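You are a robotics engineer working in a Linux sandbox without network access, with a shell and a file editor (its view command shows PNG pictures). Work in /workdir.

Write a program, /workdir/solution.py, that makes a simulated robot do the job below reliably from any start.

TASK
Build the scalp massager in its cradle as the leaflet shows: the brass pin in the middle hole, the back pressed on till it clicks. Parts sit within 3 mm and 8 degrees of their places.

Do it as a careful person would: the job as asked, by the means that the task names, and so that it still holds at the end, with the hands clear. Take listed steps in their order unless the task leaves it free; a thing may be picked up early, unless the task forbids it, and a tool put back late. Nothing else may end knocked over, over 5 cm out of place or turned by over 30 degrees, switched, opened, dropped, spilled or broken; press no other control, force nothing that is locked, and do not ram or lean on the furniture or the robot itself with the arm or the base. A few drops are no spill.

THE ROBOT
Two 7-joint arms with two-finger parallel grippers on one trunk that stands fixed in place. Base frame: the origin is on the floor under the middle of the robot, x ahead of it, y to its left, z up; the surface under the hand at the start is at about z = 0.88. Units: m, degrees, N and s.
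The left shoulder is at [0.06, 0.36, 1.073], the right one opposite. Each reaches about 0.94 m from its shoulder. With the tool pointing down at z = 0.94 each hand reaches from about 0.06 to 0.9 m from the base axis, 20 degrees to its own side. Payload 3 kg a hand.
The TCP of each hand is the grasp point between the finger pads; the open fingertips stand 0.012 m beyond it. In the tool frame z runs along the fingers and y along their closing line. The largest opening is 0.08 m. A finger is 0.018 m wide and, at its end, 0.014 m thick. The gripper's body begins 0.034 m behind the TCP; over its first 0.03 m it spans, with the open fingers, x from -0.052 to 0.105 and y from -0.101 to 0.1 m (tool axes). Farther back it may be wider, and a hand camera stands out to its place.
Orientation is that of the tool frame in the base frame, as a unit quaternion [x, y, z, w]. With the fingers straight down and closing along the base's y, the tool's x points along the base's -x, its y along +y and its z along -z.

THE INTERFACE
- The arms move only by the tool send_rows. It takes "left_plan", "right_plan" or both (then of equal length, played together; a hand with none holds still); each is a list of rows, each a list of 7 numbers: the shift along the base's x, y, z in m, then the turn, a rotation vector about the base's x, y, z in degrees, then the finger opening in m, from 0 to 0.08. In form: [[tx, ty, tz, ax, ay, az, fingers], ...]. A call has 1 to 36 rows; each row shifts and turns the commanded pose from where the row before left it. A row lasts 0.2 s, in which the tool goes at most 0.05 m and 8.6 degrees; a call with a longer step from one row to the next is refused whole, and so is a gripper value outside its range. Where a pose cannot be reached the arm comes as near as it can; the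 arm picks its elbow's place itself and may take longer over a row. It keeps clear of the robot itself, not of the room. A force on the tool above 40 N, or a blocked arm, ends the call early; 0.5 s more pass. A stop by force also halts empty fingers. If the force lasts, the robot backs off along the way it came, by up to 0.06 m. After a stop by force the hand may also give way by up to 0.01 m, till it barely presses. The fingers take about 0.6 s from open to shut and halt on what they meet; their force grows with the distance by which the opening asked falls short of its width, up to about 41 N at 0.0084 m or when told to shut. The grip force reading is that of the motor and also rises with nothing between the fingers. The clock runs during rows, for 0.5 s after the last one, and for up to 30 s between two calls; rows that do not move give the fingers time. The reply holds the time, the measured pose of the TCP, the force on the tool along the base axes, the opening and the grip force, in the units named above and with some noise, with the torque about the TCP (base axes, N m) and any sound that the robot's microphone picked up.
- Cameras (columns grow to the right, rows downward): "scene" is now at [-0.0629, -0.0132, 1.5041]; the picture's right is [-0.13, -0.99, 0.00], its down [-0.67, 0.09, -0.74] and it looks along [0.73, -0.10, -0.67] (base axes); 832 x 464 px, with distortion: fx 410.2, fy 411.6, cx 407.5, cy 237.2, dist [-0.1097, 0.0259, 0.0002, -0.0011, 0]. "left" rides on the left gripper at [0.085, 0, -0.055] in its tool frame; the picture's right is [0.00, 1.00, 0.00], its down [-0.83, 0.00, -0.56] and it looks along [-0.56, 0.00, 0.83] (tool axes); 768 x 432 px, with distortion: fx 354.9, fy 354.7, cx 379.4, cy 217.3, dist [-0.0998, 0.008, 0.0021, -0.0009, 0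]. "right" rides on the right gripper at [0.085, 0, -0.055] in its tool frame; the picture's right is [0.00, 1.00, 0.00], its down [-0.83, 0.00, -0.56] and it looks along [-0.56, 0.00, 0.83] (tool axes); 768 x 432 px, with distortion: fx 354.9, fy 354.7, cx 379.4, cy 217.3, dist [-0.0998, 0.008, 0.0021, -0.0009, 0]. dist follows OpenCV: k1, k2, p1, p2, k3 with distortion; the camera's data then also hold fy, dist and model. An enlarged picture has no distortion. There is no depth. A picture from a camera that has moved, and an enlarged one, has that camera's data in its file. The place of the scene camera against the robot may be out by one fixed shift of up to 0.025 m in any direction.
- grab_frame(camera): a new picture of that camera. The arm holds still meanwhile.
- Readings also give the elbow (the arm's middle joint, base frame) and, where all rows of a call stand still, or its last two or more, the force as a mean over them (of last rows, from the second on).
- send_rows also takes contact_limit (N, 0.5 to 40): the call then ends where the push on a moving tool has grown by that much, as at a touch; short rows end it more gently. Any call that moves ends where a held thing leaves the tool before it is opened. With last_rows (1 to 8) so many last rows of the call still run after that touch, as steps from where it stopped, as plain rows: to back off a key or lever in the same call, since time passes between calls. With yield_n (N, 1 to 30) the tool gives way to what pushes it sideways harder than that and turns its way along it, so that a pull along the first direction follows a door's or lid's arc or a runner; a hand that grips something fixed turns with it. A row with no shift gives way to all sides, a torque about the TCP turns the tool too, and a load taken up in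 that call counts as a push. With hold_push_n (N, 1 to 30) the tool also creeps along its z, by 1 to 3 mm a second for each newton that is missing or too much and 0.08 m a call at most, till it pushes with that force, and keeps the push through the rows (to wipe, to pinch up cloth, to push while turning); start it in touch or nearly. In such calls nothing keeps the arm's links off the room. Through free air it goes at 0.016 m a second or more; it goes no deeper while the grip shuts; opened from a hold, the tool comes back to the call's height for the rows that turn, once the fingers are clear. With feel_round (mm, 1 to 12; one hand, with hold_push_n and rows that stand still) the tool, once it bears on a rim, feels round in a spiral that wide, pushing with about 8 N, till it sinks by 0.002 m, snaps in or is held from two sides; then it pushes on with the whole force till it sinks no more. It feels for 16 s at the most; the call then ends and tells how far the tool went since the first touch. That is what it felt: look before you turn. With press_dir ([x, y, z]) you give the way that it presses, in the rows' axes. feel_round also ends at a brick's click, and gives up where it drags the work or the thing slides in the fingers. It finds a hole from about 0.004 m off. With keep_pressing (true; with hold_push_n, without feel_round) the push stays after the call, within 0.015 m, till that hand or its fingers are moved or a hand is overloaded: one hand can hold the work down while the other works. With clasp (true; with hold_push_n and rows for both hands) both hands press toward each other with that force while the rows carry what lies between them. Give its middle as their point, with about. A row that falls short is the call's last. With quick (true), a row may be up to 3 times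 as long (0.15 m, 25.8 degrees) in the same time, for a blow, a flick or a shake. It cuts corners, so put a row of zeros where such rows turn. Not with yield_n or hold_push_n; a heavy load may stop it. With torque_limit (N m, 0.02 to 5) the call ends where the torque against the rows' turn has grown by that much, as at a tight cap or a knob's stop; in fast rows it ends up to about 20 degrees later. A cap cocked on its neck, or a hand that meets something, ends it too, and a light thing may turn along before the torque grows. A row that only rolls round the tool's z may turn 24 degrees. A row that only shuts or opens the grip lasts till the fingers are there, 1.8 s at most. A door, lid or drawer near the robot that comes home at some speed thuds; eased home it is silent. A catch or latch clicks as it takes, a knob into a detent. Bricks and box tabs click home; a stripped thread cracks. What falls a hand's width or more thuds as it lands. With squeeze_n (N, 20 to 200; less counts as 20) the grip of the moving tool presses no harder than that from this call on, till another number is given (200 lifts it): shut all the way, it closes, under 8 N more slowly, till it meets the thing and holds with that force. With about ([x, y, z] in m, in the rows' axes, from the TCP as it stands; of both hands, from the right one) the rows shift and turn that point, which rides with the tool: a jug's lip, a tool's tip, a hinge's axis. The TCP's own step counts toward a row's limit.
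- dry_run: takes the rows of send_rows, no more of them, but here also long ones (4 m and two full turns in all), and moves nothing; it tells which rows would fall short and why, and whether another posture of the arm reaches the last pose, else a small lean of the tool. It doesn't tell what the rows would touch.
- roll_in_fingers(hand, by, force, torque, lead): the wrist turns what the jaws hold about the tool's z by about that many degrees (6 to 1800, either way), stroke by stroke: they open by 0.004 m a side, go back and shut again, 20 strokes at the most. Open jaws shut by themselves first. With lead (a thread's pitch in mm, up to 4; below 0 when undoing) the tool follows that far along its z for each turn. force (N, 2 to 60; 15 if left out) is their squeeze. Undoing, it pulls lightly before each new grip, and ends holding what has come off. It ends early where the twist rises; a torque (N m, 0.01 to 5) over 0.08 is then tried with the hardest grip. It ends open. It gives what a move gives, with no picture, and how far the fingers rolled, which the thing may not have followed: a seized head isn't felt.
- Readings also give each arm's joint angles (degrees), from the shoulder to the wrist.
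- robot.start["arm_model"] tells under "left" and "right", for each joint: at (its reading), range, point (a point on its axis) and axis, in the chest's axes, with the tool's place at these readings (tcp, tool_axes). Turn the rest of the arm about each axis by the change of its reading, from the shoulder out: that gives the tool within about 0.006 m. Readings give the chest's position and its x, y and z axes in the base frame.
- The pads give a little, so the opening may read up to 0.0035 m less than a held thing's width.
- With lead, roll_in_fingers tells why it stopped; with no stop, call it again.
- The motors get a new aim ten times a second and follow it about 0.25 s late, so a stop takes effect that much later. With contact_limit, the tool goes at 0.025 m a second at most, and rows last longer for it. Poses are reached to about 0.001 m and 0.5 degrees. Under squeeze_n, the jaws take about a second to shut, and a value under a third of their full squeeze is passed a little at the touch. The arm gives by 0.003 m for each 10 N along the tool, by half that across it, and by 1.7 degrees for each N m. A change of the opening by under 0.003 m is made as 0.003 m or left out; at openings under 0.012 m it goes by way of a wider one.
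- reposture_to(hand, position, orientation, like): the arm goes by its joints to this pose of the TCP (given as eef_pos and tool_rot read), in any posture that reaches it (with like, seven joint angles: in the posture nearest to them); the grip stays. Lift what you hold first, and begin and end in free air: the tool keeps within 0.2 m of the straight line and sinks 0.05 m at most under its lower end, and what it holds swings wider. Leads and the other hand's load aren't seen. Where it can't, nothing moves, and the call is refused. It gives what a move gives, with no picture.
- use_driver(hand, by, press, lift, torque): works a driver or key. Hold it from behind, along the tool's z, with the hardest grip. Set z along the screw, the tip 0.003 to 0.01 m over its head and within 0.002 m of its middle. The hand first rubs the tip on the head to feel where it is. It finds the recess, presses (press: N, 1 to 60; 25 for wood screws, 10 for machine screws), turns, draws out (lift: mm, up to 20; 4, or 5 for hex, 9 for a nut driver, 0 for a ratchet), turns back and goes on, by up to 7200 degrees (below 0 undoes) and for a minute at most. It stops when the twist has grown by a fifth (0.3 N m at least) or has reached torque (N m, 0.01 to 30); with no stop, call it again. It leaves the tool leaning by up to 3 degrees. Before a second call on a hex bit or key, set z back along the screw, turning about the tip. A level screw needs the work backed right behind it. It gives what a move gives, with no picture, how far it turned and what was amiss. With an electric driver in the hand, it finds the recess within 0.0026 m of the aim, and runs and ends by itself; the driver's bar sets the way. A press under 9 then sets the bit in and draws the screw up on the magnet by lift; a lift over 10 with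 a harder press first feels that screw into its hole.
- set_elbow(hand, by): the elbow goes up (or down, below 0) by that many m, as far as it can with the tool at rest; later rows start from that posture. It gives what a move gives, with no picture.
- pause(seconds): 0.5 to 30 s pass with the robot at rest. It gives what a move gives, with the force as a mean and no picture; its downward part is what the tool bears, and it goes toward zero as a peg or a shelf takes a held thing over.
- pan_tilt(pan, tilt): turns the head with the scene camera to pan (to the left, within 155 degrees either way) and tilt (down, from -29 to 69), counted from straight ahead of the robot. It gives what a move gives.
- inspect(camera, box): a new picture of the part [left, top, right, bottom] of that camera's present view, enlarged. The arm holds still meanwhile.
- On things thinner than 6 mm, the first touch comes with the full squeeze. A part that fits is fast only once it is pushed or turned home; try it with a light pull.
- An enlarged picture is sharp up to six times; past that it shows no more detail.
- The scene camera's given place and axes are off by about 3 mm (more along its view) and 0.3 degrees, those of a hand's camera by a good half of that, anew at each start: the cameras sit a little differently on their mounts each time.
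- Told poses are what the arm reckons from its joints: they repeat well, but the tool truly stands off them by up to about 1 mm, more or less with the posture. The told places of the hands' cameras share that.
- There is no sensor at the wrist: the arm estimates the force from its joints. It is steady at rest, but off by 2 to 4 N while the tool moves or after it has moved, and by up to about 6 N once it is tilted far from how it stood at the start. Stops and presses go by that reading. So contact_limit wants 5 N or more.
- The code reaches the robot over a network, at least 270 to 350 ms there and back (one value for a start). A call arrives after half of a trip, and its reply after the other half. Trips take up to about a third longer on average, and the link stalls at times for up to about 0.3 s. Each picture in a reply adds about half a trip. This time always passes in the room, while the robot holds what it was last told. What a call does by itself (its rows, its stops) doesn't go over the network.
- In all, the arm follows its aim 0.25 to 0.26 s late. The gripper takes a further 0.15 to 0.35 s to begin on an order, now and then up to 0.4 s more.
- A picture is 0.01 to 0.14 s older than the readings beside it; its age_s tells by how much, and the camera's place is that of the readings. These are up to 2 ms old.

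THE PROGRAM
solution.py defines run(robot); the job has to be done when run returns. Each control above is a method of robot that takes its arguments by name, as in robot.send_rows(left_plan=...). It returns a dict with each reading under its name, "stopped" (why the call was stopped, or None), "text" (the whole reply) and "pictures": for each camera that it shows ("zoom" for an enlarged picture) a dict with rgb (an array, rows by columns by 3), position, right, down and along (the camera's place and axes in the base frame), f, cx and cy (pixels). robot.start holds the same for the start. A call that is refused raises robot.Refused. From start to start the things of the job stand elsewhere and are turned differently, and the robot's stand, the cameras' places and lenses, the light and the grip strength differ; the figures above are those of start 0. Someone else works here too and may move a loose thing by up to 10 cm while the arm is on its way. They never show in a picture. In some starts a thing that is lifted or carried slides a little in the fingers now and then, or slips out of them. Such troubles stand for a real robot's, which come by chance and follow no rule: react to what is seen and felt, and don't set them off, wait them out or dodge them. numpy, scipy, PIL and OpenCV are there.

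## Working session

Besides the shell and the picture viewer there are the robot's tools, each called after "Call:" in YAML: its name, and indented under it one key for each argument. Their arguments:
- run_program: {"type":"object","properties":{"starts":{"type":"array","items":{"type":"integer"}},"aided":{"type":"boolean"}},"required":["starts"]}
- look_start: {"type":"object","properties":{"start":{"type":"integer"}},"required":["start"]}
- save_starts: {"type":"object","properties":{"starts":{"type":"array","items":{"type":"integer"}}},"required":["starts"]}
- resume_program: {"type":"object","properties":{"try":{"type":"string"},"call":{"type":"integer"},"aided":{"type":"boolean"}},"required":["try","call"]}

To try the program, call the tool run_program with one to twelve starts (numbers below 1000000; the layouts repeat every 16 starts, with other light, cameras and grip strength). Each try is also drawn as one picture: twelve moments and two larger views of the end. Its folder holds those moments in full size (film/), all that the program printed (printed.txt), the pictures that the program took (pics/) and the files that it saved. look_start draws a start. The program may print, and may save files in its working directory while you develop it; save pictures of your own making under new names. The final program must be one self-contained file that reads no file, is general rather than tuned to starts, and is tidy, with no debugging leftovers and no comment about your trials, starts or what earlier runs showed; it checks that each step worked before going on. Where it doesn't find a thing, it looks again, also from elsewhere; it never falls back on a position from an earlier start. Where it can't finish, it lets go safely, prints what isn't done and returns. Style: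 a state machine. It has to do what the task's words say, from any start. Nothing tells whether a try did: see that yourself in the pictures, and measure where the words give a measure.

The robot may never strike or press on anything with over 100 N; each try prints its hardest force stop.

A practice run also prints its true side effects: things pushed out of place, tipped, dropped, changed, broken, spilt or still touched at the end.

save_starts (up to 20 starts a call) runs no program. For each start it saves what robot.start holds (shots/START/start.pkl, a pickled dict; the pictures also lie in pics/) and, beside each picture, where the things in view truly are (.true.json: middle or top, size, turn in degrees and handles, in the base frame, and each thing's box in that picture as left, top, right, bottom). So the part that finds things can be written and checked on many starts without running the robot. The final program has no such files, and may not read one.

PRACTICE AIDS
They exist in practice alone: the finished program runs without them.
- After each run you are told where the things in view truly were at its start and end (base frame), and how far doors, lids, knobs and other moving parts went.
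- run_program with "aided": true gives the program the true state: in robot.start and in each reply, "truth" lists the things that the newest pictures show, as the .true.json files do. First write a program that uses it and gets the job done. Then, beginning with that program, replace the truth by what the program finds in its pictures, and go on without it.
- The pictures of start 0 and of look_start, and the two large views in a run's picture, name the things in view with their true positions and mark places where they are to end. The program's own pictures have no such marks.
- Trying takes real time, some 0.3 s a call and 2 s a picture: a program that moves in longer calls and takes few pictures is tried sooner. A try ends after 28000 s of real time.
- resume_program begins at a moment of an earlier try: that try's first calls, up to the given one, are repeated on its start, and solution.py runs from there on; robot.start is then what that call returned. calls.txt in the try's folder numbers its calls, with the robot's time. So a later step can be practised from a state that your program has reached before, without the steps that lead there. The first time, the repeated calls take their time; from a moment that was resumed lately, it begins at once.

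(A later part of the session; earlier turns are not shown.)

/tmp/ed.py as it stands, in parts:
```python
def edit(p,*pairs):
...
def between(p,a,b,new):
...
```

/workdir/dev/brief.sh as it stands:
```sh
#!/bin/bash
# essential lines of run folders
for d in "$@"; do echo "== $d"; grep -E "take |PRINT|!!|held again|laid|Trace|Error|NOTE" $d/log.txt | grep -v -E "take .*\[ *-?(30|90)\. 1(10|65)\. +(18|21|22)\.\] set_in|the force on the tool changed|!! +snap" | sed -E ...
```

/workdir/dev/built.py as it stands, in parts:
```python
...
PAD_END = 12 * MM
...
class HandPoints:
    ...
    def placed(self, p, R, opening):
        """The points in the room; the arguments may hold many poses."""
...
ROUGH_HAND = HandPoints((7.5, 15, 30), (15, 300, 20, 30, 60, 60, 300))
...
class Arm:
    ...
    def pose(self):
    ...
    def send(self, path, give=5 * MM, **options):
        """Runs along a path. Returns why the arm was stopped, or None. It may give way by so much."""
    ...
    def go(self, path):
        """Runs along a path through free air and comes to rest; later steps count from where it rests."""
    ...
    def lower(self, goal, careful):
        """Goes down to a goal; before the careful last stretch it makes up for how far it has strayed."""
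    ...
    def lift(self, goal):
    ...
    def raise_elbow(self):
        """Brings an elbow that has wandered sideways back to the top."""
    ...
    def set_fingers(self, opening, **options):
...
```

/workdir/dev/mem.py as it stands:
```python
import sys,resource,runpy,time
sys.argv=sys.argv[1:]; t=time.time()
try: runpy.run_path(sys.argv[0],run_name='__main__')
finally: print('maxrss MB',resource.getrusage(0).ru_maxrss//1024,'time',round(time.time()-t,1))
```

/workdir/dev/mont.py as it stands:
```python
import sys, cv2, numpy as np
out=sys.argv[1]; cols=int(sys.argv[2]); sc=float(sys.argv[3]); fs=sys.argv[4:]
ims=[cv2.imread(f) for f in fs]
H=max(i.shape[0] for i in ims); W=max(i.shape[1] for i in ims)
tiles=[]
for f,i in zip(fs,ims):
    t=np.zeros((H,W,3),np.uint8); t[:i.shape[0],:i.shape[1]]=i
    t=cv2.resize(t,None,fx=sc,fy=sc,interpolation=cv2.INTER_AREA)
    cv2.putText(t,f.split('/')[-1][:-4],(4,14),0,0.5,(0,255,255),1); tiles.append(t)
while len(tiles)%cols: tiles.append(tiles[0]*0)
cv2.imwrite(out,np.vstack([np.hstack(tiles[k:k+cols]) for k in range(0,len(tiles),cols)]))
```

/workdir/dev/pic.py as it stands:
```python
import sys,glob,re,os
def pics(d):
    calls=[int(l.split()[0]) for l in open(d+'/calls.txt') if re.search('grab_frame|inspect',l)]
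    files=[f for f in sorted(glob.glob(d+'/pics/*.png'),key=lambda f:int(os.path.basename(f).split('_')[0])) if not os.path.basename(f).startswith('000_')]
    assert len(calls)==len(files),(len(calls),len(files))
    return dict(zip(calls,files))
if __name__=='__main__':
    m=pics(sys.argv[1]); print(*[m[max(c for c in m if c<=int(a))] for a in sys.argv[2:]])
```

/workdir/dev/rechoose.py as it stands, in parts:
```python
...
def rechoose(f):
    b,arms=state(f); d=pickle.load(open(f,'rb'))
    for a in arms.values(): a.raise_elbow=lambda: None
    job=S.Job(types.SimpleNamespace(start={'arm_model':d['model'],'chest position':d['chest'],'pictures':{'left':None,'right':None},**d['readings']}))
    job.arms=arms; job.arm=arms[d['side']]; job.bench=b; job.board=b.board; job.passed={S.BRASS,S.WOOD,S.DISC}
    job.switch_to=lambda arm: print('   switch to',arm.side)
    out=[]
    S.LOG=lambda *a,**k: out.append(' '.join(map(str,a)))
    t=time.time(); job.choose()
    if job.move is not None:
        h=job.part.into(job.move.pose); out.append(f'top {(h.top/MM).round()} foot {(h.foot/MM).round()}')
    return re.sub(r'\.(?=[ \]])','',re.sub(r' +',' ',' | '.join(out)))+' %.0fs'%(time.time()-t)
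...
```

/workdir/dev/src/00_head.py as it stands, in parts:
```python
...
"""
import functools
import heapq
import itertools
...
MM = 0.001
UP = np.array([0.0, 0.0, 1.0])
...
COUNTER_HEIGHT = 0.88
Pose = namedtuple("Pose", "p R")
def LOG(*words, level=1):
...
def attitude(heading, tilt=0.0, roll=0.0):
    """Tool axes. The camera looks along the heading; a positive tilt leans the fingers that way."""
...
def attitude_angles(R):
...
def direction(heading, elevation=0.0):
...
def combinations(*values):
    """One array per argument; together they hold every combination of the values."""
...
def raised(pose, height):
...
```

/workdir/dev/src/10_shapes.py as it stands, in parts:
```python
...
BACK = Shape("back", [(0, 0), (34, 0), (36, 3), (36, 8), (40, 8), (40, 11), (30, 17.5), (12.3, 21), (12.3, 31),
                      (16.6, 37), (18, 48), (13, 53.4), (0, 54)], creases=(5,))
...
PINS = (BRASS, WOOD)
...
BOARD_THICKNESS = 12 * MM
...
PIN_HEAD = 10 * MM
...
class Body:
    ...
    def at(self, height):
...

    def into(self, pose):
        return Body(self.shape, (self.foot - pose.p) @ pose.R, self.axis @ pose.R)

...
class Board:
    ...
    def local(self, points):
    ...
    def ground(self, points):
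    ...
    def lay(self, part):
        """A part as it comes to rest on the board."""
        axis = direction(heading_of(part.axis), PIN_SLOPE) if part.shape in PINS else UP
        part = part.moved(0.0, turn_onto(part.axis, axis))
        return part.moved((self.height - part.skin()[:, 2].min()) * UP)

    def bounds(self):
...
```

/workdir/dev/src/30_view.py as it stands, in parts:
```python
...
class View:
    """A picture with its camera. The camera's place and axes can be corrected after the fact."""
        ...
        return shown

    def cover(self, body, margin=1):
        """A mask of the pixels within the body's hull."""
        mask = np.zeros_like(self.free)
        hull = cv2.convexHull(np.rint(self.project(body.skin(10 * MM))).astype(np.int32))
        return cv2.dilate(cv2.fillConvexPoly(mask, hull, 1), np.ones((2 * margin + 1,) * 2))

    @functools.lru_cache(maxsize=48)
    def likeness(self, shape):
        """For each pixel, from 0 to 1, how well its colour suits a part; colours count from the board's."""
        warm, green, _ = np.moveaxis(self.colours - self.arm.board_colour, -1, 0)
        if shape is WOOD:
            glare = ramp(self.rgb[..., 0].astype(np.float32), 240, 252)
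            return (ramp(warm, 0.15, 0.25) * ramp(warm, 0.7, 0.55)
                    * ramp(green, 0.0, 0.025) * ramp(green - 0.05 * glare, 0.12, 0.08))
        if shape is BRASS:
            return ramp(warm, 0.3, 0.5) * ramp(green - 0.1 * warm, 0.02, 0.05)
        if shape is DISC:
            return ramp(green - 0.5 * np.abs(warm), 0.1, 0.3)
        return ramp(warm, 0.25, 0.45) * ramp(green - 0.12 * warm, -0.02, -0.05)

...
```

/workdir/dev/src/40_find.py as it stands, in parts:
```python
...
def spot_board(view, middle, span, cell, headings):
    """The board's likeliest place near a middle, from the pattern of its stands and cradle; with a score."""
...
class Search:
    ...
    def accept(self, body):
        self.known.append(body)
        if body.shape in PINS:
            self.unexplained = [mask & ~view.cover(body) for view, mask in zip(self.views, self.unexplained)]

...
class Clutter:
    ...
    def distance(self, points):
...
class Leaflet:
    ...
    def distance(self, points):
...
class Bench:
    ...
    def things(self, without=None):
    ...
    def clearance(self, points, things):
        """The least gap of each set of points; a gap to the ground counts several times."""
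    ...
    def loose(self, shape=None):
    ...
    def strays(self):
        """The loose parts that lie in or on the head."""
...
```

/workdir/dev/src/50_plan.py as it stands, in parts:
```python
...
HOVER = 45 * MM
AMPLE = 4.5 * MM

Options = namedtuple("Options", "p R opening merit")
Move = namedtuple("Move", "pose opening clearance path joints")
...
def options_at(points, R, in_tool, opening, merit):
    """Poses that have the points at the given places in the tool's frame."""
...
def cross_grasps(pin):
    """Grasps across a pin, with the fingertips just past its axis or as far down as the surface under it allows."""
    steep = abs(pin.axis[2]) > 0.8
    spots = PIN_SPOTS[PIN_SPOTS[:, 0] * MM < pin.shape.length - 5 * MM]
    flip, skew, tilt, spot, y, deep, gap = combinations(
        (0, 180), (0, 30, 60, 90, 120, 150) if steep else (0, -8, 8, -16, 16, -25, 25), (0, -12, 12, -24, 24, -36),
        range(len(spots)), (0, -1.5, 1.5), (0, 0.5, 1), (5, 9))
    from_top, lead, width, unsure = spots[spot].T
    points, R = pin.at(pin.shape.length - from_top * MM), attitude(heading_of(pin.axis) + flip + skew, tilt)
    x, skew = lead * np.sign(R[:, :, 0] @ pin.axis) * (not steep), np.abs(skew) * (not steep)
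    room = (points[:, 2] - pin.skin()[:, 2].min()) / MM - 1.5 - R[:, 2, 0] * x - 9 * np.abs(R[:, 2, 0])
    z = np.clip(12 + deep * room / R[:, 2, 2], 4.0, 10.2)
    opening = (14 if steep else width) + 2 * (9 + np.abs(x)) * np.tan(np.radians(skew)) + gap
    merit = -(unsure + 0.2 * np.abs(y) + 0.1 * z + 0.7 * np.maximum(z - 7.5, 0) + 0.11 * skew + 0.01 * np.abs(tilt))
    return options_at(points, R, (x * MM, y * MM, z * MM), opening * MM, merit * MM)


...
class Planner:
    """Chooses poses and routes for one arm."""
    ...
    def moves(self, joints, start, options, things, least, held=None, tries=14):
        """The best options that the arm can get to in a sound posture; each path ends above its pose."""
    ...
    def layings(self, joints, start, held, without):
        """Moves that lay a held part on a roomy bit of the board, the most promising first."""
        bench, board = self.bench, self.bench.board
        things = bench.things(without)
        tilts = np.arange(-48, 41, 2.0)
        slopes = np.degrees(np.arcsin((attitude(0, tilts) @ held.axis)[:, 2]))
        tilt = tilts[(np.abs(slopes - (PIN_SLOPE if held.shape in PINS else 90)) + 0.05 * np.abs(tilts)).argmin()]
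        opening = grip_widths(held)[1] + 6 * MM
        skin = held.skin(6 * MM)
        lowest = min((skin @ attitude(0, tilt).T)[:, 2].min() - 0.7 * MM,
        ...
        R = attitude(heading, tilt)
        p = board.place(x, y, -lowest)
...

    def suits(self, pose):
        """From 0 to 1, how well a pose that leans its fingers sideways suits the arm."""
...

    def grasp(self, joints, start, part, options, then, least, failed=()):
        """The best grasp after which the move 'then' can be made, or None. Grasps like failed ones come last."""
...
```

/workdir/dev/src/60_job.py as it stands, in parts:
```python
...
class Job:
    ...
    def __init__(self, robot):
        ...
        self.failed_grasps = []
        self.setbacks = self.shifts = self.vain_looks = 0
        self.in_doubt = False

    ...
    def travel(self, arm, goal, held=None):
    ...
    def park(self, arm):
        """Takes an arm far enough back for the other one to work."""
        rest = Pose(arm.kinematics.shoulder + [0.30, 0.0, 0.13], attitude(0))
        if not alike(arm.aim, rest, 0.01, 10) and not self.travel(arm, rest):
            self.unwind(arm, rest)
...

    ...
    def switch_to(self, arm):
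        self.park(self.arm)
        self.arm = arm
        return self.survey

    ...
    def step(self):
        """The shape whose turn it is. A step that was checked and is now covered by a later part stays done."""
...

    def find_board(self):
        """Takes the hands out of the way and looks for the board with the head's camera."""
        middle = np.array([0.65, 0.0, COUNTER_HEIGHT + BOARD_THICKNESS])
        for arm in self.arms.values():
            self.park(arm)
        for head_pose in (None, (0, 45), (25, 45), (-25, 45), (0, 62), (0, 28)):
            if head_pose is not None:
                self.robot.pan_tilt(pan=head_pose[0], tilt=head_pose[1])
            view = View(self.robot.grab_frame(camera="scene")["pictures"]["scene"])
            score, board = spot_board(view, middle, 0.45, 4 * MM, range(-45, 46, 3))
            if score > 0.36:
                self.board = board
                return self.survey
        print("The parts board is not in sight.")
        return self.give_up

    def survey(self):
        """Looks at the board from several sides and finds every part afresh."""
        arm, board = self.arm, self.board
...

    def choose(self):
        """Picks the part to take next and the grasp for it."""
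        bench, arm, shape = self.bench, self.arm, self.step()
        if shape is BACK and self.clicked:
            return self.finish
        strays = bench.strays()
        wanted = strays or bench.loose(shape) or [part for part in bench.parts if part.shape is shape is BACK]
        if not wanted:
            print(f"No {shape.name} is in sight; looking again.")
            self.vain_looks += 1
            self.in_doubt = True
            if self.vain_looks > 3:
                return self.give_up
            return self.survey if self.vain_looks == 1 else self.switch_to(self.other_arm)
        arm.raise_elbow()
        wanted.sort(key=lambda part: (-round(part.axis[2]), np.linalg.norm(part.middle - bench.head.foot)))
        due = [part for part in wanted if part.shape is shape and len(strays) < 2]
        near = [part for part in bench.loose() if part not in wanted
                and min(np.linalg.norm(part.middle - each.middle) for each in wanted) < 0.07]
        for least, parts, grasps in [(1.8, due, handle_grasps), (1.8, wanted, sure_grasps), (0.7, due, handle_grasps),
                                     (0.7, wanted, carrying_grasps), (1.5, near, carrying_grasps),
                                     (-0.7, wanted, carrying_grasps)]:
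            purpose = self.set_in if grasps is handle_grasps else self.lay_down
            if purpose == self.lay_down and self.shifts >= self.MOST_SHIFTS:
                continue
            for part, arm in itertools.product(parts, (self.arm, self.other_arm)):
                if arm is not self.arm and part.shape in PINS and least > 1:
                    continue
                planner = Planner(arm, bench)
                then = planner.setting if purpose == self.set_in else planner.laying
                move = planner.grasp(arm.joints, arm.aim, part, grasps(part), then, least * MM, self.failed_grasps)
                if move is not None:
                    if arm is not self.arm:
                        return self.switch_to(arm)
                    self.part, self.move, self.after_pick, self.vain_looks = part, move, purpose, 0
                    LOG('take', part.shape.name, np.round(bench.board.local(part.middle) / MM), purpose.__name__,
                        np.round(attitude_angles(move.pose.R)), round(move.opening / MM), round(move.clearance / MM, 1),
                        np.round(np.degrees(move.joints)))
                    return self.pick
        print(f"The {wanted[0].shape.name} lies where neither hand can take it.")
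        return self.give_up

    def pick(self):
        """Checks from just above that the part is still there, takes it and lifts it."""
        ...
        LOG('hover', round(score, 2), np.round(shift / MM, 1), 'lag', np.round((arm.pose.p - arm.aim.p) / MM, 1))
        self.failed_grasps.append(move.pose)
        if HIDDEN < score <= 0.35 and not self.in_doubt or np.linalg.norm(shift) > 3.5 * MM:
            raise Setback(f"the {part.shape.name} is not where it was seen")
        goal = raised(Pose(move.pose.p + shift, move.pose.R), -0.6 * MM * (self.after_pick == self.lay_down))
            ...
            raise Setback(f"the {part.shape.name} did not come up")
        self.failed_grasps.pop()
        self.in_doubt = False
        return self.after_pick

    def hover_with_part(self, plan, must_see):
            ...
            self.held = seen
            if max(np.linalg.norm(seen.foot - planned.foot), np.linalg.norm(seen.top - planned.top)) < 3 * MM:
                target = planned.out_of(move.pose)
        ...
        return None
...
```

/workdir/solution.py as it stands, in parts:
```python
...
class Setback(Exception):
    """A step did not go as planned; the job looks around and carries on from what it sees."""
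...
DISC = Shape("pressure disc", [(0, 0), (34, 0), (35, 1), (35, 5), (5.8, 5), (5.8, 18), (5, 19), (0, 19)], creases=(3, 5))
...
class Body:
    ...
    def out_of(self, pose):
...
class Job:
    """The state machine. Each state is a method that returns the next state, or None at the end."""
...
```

```bash
cd /workdir; W=150 bash dev/brief.sh runs/017_start{114,120}; grep -B3 "not where it was" runs/017_start114/log.txt; grep -B6 "did not close" runs/017_start120/log.txt runs/016_start8/log.txt | cut -c1-170; cd dev;  python3 mont.py a.png 2 1 $(python3 pic.py ../runs/017_start114 $(grep "not where it was" ../runs/017_start114/log.txt | cut -d' ' -f2)) $(python3 pic.py ../runs/016_start8 128)
```

```text
== runs/017_start114
286.1 113 take wood [-63 184 5] lay_down [-97 -0 0] 23 4.6 [8 24 3 110 -2 45 -85]
322.7 124 laid 0.0 [-100 -0 15] [44 0 -0]
351.5 137 take wood [-90 14 5] set_in [-137 -51 0] 25 5.6 [24 32 17 106 -73 64 -51]
425.4 163 take pressure disc [84 9 9] set_in [4 10 -0] 24 1.6 [19 58 7 54 -12 60 31]
447.3 165 PRINT Setback: the pressure disc is not where it was seen
505.5 189 take pressure disc [84 9 9] set_in [-28 10 -0] 24 1.6 [18 57 7 57 -5 57 -5]
569.2 205 take back [60 -140 27] set_in [-33 30 -0] 52 8.0 [27 55 8 63 -9 31 3]
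649.9 239 PRINT The massager is built and its back has clicked home.
== runs/017_start120
151.0 55 held again 0.77 [2.2  0.3 -1.8] [3 -1.1 -1.7]
214.0 81 take wood [-71 75 5] lay_down [-58 12 0] 23 4.6 [17 24 12 115 3 31 -33]
250.6 92 laid 0.0 [-119 -0 17] [-135 12 -0]
282.2 105 take wood [-104 11 5] set_in [-134 -51 0] 25 5.6 [22 34 30 105 -71 76 -45]
338.4 123 take wood [5 93 5] lay_down [-63 12 0] 36 2.8 [20 34 3 97 9 40 -47]
358.3 129 PRINT Setback: the fingers did not close on the wood
411.0 152 take wood [-7 104 5] lay_down [-90 12 0] 23 3.1 [11 32 14 102 6 43 -72]
472.9 163 laid 0.0 [-120 -1 15] [-133 11 -0]
510.0 176 take wood [-106 18 5] lay_down [-138 -0 0] 23 4.6 [15 26 22 111 -13 46 -94]
565.9 187 laid 0.0 [-101 -1 16] [-135 -0 -0]
602.0 200 take wood [-91 14 6] set_in [-138 -35 -0] 25 4.2 [21 29 24 108 -59 58 -58]
664.5 216 take wood [-116 154 5] lay_down [80 -0 0] 19 2.2 [23 14 1 126 -0 39 103]
716.2 229 laid 0.0 [-100 -0 14] [-136 0 0]
752.2 242 take wood [-108 -8 5] set_in [-135 -53 0] 25 4.9 [27 36 28 103 -72 78 -45]
836.7 269 take pressure disc [107 16 9] set_in [156 -15 0] 24 3.8 [17 51 12 69 -13 46 -172]
887.4 285 take back [84 -119 26] set_in [143 -30 0] 52 8.0 [24 55 16 66 -18 31 -175]
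963.9 319 PRINT The massager is built and its back has clicked home.
425.4 163 take pressure disc [84.  9.  9.] set_in [ 4. 10. -0.] 24 1.6 [ 19.  58.   7.  54. -12.  60.  31.]
425.4 163 > pick
447.3 165 hover 0.0 [-0. -0. -0.] lag [0. 0. 0.]
447.3 165 PRINT Setback: the pressure disc is not where it was seen
runs/017_start120/log.txt-338.4 123 > choose
runs/017_start120/log.txt-338.4 123 take wooden pin [ 5. 93.  5.] lay_down [-63.  12.   0.] 36 2.8 [ 20.  34.   3.  97.   9.  40. -47.]
runs/017_start120/log.txt-338.4 123 > pick
runs/017_start120/log.txt-347.7 125 hover 0.81 [0.7 0.1 0. ] lag [0. 0. 0.]
runs/017_start120/log.txt-355.2 127 down 0.0 lag [-0.2 -0.5  0.5] [1.4 0.8 2.6]
runs/017_start120/log.txt-356.8 128 width 0.0
runs/017_start120/log.txt:358.3 129 PRINT Setback: the fingers did not close on the wooden pin
--
runs/016_start8/log.txt-338.8 126 > choose
runs/016_start8/log.txt-338.8 126 take wooden pin [ 5. 93.  5.] lay_down [-63.  12.   0.] 36 2.8 [ 20.  34.   4.  97.   9.  40. -47.]
runs/016_start8/log.txt-338.8 126 > pick
runs/016_start8/log.txt-348.7 128 hover 0.87 [ 1.3 -0.7  0. ] lag [0. 0. 0.]
runs/016_start8/log.txt-356.5 130 down 0.0 lag [ 0.1  0.2 -0.4] [2.  2.2 1.8]
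runs/016_start8/log.txt-357.9 131 width 0.0
runs/016_start8/log.txt:359.4 132 PRINT Setback: the fingers did not close on the wooden pin
```

View /workdir/dev/a.png

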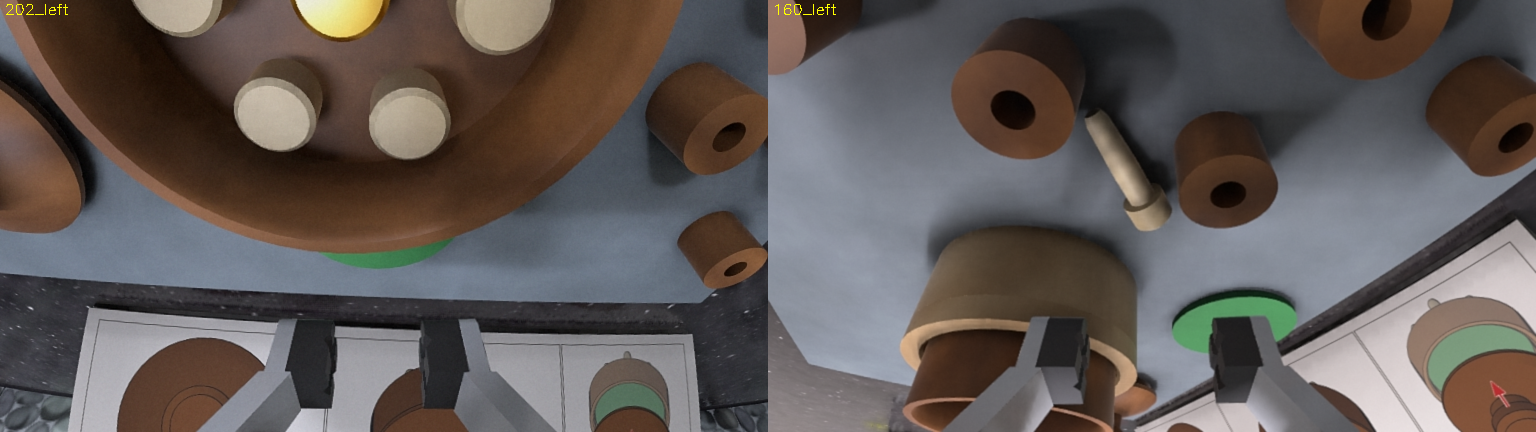

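```bash
cd /workdir/dev && python3 - <<'E'
from ed import *
edit('00_head.py','import functools\n','')
edit('30_view.py',
'''    @functools.lru_cache(maxsize=48)
    def likeness(self, shape):
        """For each pixel, from 0 to 1, how well its colour suits a part; colours count from the board's."""
        warm,''','''    def likeness(self, shape):
        """For each pixel, from 0 to 1, how well its colour suits a part; colours count from the board's."""
        if shape not in self.likenesses:
            self.likenesses[shape] = self._compare_colours(shape)
        return self.likenesses[shape]

    def _compare_colours(self, shape):
        warm,''',
'''        self.arm = arm
''','''        self.arm, self.likenesses = arm, {}
''')
edit('10_shapes.py',
'''        """A part as it comes to rest on the board."""''','''        """A part as it comes to rest on the board or the counter."""''',
'''(self.height - part.skin()[:, 2].min()) * UP)
''','''(self.ground(part.middle) - part.skin()[:, 2].min()) * UP)

    def levelled(self, part):
        """A part that was seen to lie about flat, as it must truly lie; any other part as it is."""
        laid = self.lay(part)
        return laid if laid.offset_from(part) < 2.2 * MM else part
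''',
'''    def into(self, pose):''','''    def offset_from(self, other):
        return max(np.linalg.norm(self.foot - other.foot), np.linalg.norm(self.top - other.top))

    def into(self, pose):''')
edit('40_find.py','''        self.known.append(body)
''','''        self.known.append(self.board.levelled(body))
''')
edit('50_plan.py','0.05 * np.abs(tilts)','0.2 * np.abs(tilts)',
'''    merit = -(unsure + 0.2 * np.abs(y) + 0.1 * z + 0.7 * np.maximum(z - 7.5, 0) + 0.11 * skew + 0.01 * np.abs(tilt))''',
'''    merit = -(unsure + 0.2 * np.abs(y) + 0.1 * z + 0.7 * np.maximum(z - 7.5, 0) + 0.01 * np.abs(tilt)
              + skew * (0.11 + 0.03 * np.maximum(-lead - 3, 0)))''',
'''    def suits(self, pose):''','''    def stroke(self, joints, start, pin, tried):
        """The move that puts the shut fingertips on a pin, and the shift that draws it into more room; or None."""
        others = self.bench.things(without=pin)
        skin = pin.skin(4 * MM) + 3 * MM * UP
        ways = direction(np.arange(0, 360, 30)) * STROKE
        room = np.mean([self.bench.clearance(skin + share * ways[:, None], others) for share in (0.3, 0.6, 1.0)], 0)
        room -= [3 * MM * sum(np.linalg.norm(way - each) < STROKE / 4 for each in tried) for way in ways]
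        heading, height, x, y = combinations(np.arange(0, 360, 15), np.array([5, 16, 26]) * MM, (0, -6, 6), (0, -10, 10))
        spots = pin.at(pin.shape.length - height) + np.outer(np.where(height < PIN_HEAD, 7, 4.5) * MM, UP)
        options = options_at(spots, attitude(heading), (x * MM, y * MM, PAD_END), 0.0,
                             -0.1 * height - 0.1 * MM * np.hypot(x, y))
        points = ROUGH_HAND.placed(options.p, options.R, options.opening)
        free = pin.distance(points).min(1) > -1 * MM
        for way in ways[np.argsort(-room)[:6]]:
            keep = free & (np.minimum(*(self.bench.clearance(points + share * way, others) for share in (0.5, 1))) > 1 * MM)
            move = next(self.moves(joints, start, Options(*(field[keep] for field in options)), others, 1 * MM), None)
            if move is not None:
                return move, way
        return None

    def suits(self, pose):''',
'''AMPLE = 4.5 * MM
''','''AMPLE = 4.5 * MM
STROKE = 18 * MM
''')
edit('60_job.py',
'''        self.setbacks = self.shifts = self.vain_looks = 0
''','''        self.wanted, self.strokes = [], []
        self.setbacks = self.shifts = self.vain_looks = self.vain_grasps = 0
''',
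'''        """Takes an arm far enough back for the other one to work."""
        rest = Pose(arm.kinematics.shoulder + [0.30, 0.0, 0.13], attitude(0))
''','''        """Takes an arm back far enough for the other one to work; it turns outward only once it is well back."""
        rest = Pose(arm.kinematics.shoulder + [0.30, 0.0, 0.13], attitude(0))
        x, y, z = arm.aim.p
        if x > rest.p[0] + 0.1 and y / rest.p[1] > 0.6:
            self.travel(arm, Pose(np.array([rest.p[0] + 0.09, 0.95 * y, z]), arm.aim.R))
''',
'''max(np.linalg.norm(seen.foot - planned.foot), np.linalg.norm(seen.top - planned.top)) < 3 * MM''','seen.offset_from(planned) < 3 * MM')
between('60_job.py','    def find_board(self):','    def survey(self):','''    def find_board(self):
        """Looks for the board with the head's camera; if need be, with both hands out of the way and the head turned."""
        middle = np.array([0.65, 0.0, COUNTER_HEIGHT + BOARD_THICKNESS])
        self.park(self.other_arm)
        for pan, tilt in ((None, None), (0, 45), (25, 45), (-25, 45), (0, 62), (0, 28)):
            if pan is not None:
                self.park(self.arm)
                self.robot.pan_tilt(pan=pan, tilt=tilt)
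            view = View(self.robot.grab_frame(camera="scene")["pictures"]["scene"])
            score, board = spot_board(view, middle, 0.45, 4 * MM, range(-45, 46, 3))
            LOG('spot', round(float(score), 2), np.round(board.middle / MM), board.heading)
            if score > 0.36:
                self.board = board
                return self.survey
        print("The parts board is not in sight.")
        return self.give_up

''')
between('60_job.py','    def choose(self):','    def pick(self):','''    def choose(self):
        """Decides which parts are wanted next: those astray in the head, else those whose turn it is."""
        bench, shape = self.bench, self.step()
        if shape is BACK and self.clicked:
            return self.finish
        wanted = bench.strays() or bench.loose(shape) or [part for part in bench.parts if part.shape is shape is BACK]
        self.wanted = sorted(wanted, key=lambda part: (-round(part.axis[2]), np.linalg.norm(part.middle - bench.head.foot)))
        if not wanted:
            print(f"No {shape.name} is in sight; looking again.")
            return self.look_again
        self.arm.raise_elbow()
        return self.nudge if self.vain_grasps >= 3 and wanted[0].shape in PINS else self.plan_grasp

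    def look_again(self):
        """Looks from more places, then with the other hand."""
        self.vain_looks += 1
        self.in_doubt = True
        if self.vain_looks > 3:
            return self.give_up
        return self.survey if self.vain_looks == 1 else self.switch_to(self.other_arm)

    def plan_grasp(self):
        """Finds a grasp: to set a part in at once, else to lay it elsewhere, else to make room for it."""
        bench, wanted, shape = self.bench, self.wanted, self.step()
        due = [part for part in wanted if part.shape is shape and len(bench.strays()) < 2]
        near = [part for part in bench.loose() if part not in wanted
                and min(np.linalg.norm(part.middle - each.middle) for each in wanted) < 0.07]
        for least, parts, grasps in [(1.8, due, handle_grasps), (1.8, wanted, sure_grasps), (0.7, due, handle_grasps),
                                     (0.7, wanted, carrying_grasps), (1.5, near, carrying_grasps),
                                     (-0.7, wanted, carrying_grasps)]:
            setting = grasps is handle_grasps
            for part, arm in itertools.product(parts, (self.arm, self.other_arm)):
                if arm is not self.arm and part.shape in PINS and least > 1 or not setting and self.shifts >= self.MOST_SHIFTS:
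                    continue
                planner = Planner(arm, bench)
                move = planner.grasp(arm.joints, arm.aim, part, grasps(part), planner.setting if setting else planner.laying,
                                     least * MM, self.failed_grasps)
                if move is not None:
                    if arm is not self.arm:
                        return self.switch_to(arm)
                    self.part, self.move, self.after_pick = part, move, self.set_in if setting else self.lay_down
                    LOG('take', part.shape.name, np.round(bench.board.local(part.middle) / MM), self.after_pick.__name__,
                        np.round(attitude_angles(move.pose.R)), round(move.opening / MM), round(move.clearance / MM, 1),
                        np.round(np.degrees(move.joints)))
                    return self.pick
        print(f"The {wanted[0].shape.name} lies where neither hand can take it.")
        return self.nudge

    def nudge(self):
        """Draws a pin out of a tight spot, with the shut fingertips resting lightly on it."""
        arm = self.arm
        self.vain_grasps = 0
        strokes = (self.planner.stroke(arm.joints, arm.aim, part, self.strokes) for part in self.wanted if part.shape in PINS)
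        move, way = next(filter(None, strokes), (None, None))
        if move is None or self.shifts >= self.MOST_SHIFTS:
            return self.look_again
        self.shifts += 1
        self.strokes.append(way)
        LOG('take nudge', np.round(self.board.local(move.pose.p) / MM), np.round(attitude_angles(move.pose.R)), np.round(way / MM))
        arm.set_fingers(0.0, squeeze_n=30)
        arm.go(move.path)
        left = arm.lower(raised(move.pose, -1.8 * MM), 8 * MM)
        LOG('nudge down', round(left / MM, 1), np.round(arm.force, 1))
        if left < 4 * MM:
            stop = arm.send([Pose(arm.aim.p + way * k / 8, arm.aim.R) for k in range(1, 9)], contact_limit=12.0)
            LOG('nudged', stop, np.round(arm.force, 1))
        arm.lift(raised(arm.aim, HOVER))
        self.in_doubt = True
        return self.survey

''')
edit('60_job.py',
'''        self.failed_grasps.append(move.pose)
''','''        self.failed_grasps.append(move.pose)
        self.vain_grasps += 1
''',
'''        self.failed_grasps.pop()
        self.in_doubt = False
''','''        self.failed_grasps.pop()
        self.in_doubt, self.strokes = False, []
        self.vain_looks = self.vain_grasps = 0
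''')
E
sed -i 's/t=time.time(); job.choose()/t=time.time(); s=job.choose()\n    if s.__name__=="plan_grasp": s()/' rechoose.py
./mk.sh; python3 rechoose.py ../runs/016_start8/state126.pkl ../runs/017_start113/state0{16,69,93}.pkl; timeout 250 python3 mem.py replay.py ../runs/017_start113 69 93 | grep -v "^   "
```

```text
take wooden pin [ 5 93 5] lay_down [-30 -0 0] 23 0.8 [28 32 -5 99 4 49 -9] | top [-38 -4 5] foot [ 5 2 10] 4s
take brass pin [-71 -1 5] set_in [-109 -47 0] 20 0.8 [ 24 49 24 76 -59 89 -46] | top [-8 0 4] foot [15 0 34] 0s
take brass pin [-85 19 4] lay_down [-140 -0 0] 23 4.6 [ 7 31 23 102 -16 49 -102] | top [-5 0 8] foot [33 0 13] 1s
take brass pin [-89 10 4] lay_down [-133 -0 0] 23 4.6 [ 7 32 25 102 -17 50 -94] | top [-5 -0 9] foot [33 -0 12] 1s
69 14.1s 9 [('back', ((60.0), (-140.0), (27.0)), 99, 90), ('pres', ((-120.0), (-75.0), (9.0)), 177, 90), ('bras', ((-85.0), (19.0), (6.0)), -140, 7), ('wood', ((-30.0), (165.0), (22.0)), -125, 89), ('wood', ((30.0), (165.0), (22.0)), -134, 89), ('wood', ((90.0), (165.0), (22.0)), -111, 90), ('wood', ((-84.0), (209.0), (4.0)), -91, 12), ('wood', ((14.0), (64.0), (6.0)), 179, 7), ('wood', ((-50.0), (71.0), (6.0)), -4, 7)]
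93 14.2s 9 [('back', ((60.0), (-140.0), (27.0)), 88, 90), ('pres', ((-120.0), (-75.0), (9.0)), 1, 90), ('bras', ((-89.0), (10.0), (6.0)), -133, 7), ('wood', ((-30.0), (165.0), (22.0)), -120, 89), ('wood', ((30.0), (165.0), (22.0)), -158, 90), ('wood', ((90.0), (165.0), (22.0)), -132, 89), ('wood', ((-84.0), (209.0), (4.0)), -91, 12), ('wood', ((14.0), (64.0), (6.0)), 179, 7), ('wood', ((-50.0), (71.0), (6.0)), -1, 7)]
maxrss MB 298 time 28.9
```

```bash
cd /workdir/dev && cat > mk.sh <<'E'
#!/bin/bash
cd /workdir && cat dev/src/*.py dev/probe.py ${1:+dev/$1} > solution.py && python3 -c "import solution" && python3 -m pyflakes solution.py 2>/dev/null | head
E
cat > hook_drop.py <<'E'


_rng=np.random.default_rng()
_left={'n':3}
def _drop(job,low):
    arm=job.arm; _left['n']-=1
    off=direction(_rng.uniform(0,360))*_rng.uniform(5,24)*MM
    skin=job.held.out_of(arm.aim).skin(); mid=job.held.out_of(arm.aim).middle
    below=min(skin[:,2].min(),ROUGH_HAND.placed(*arm.aim,0.03)[:,2].min())
    shift=job.bench.head.top+off-np.append(mid[:2],below)+low*UP
    job.travel(arm,Pose(arm.aim.p+shift,arm.aim.R),job.held)
    LOG('NOTE drop',np.round(off/MM),round(job.held.out_of(arm.aim).axis[2],1))
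    arm.set_fingers(arm.width+0.015)
    job.held=None
    raise Setback('test drop')
_set_in,_lay=Job.set_in,Job.lay_down
def set_in(self):
    if self.held.shape in PINS and _left['n']>0 and _rng.random()<0.4: _drop(self,_rng.uniform(8,30)*MM)
    return _set_in(self)
Job.set_in=set_in
_choose=Job.choose
def choose(self):
    if self.step() is DISC and not self.bench.strays(): print('test over'); return None
    return _choose(self)
Job.choose=choose
E
./mk.sh hook_drop.py
```

```text
(no output)
```

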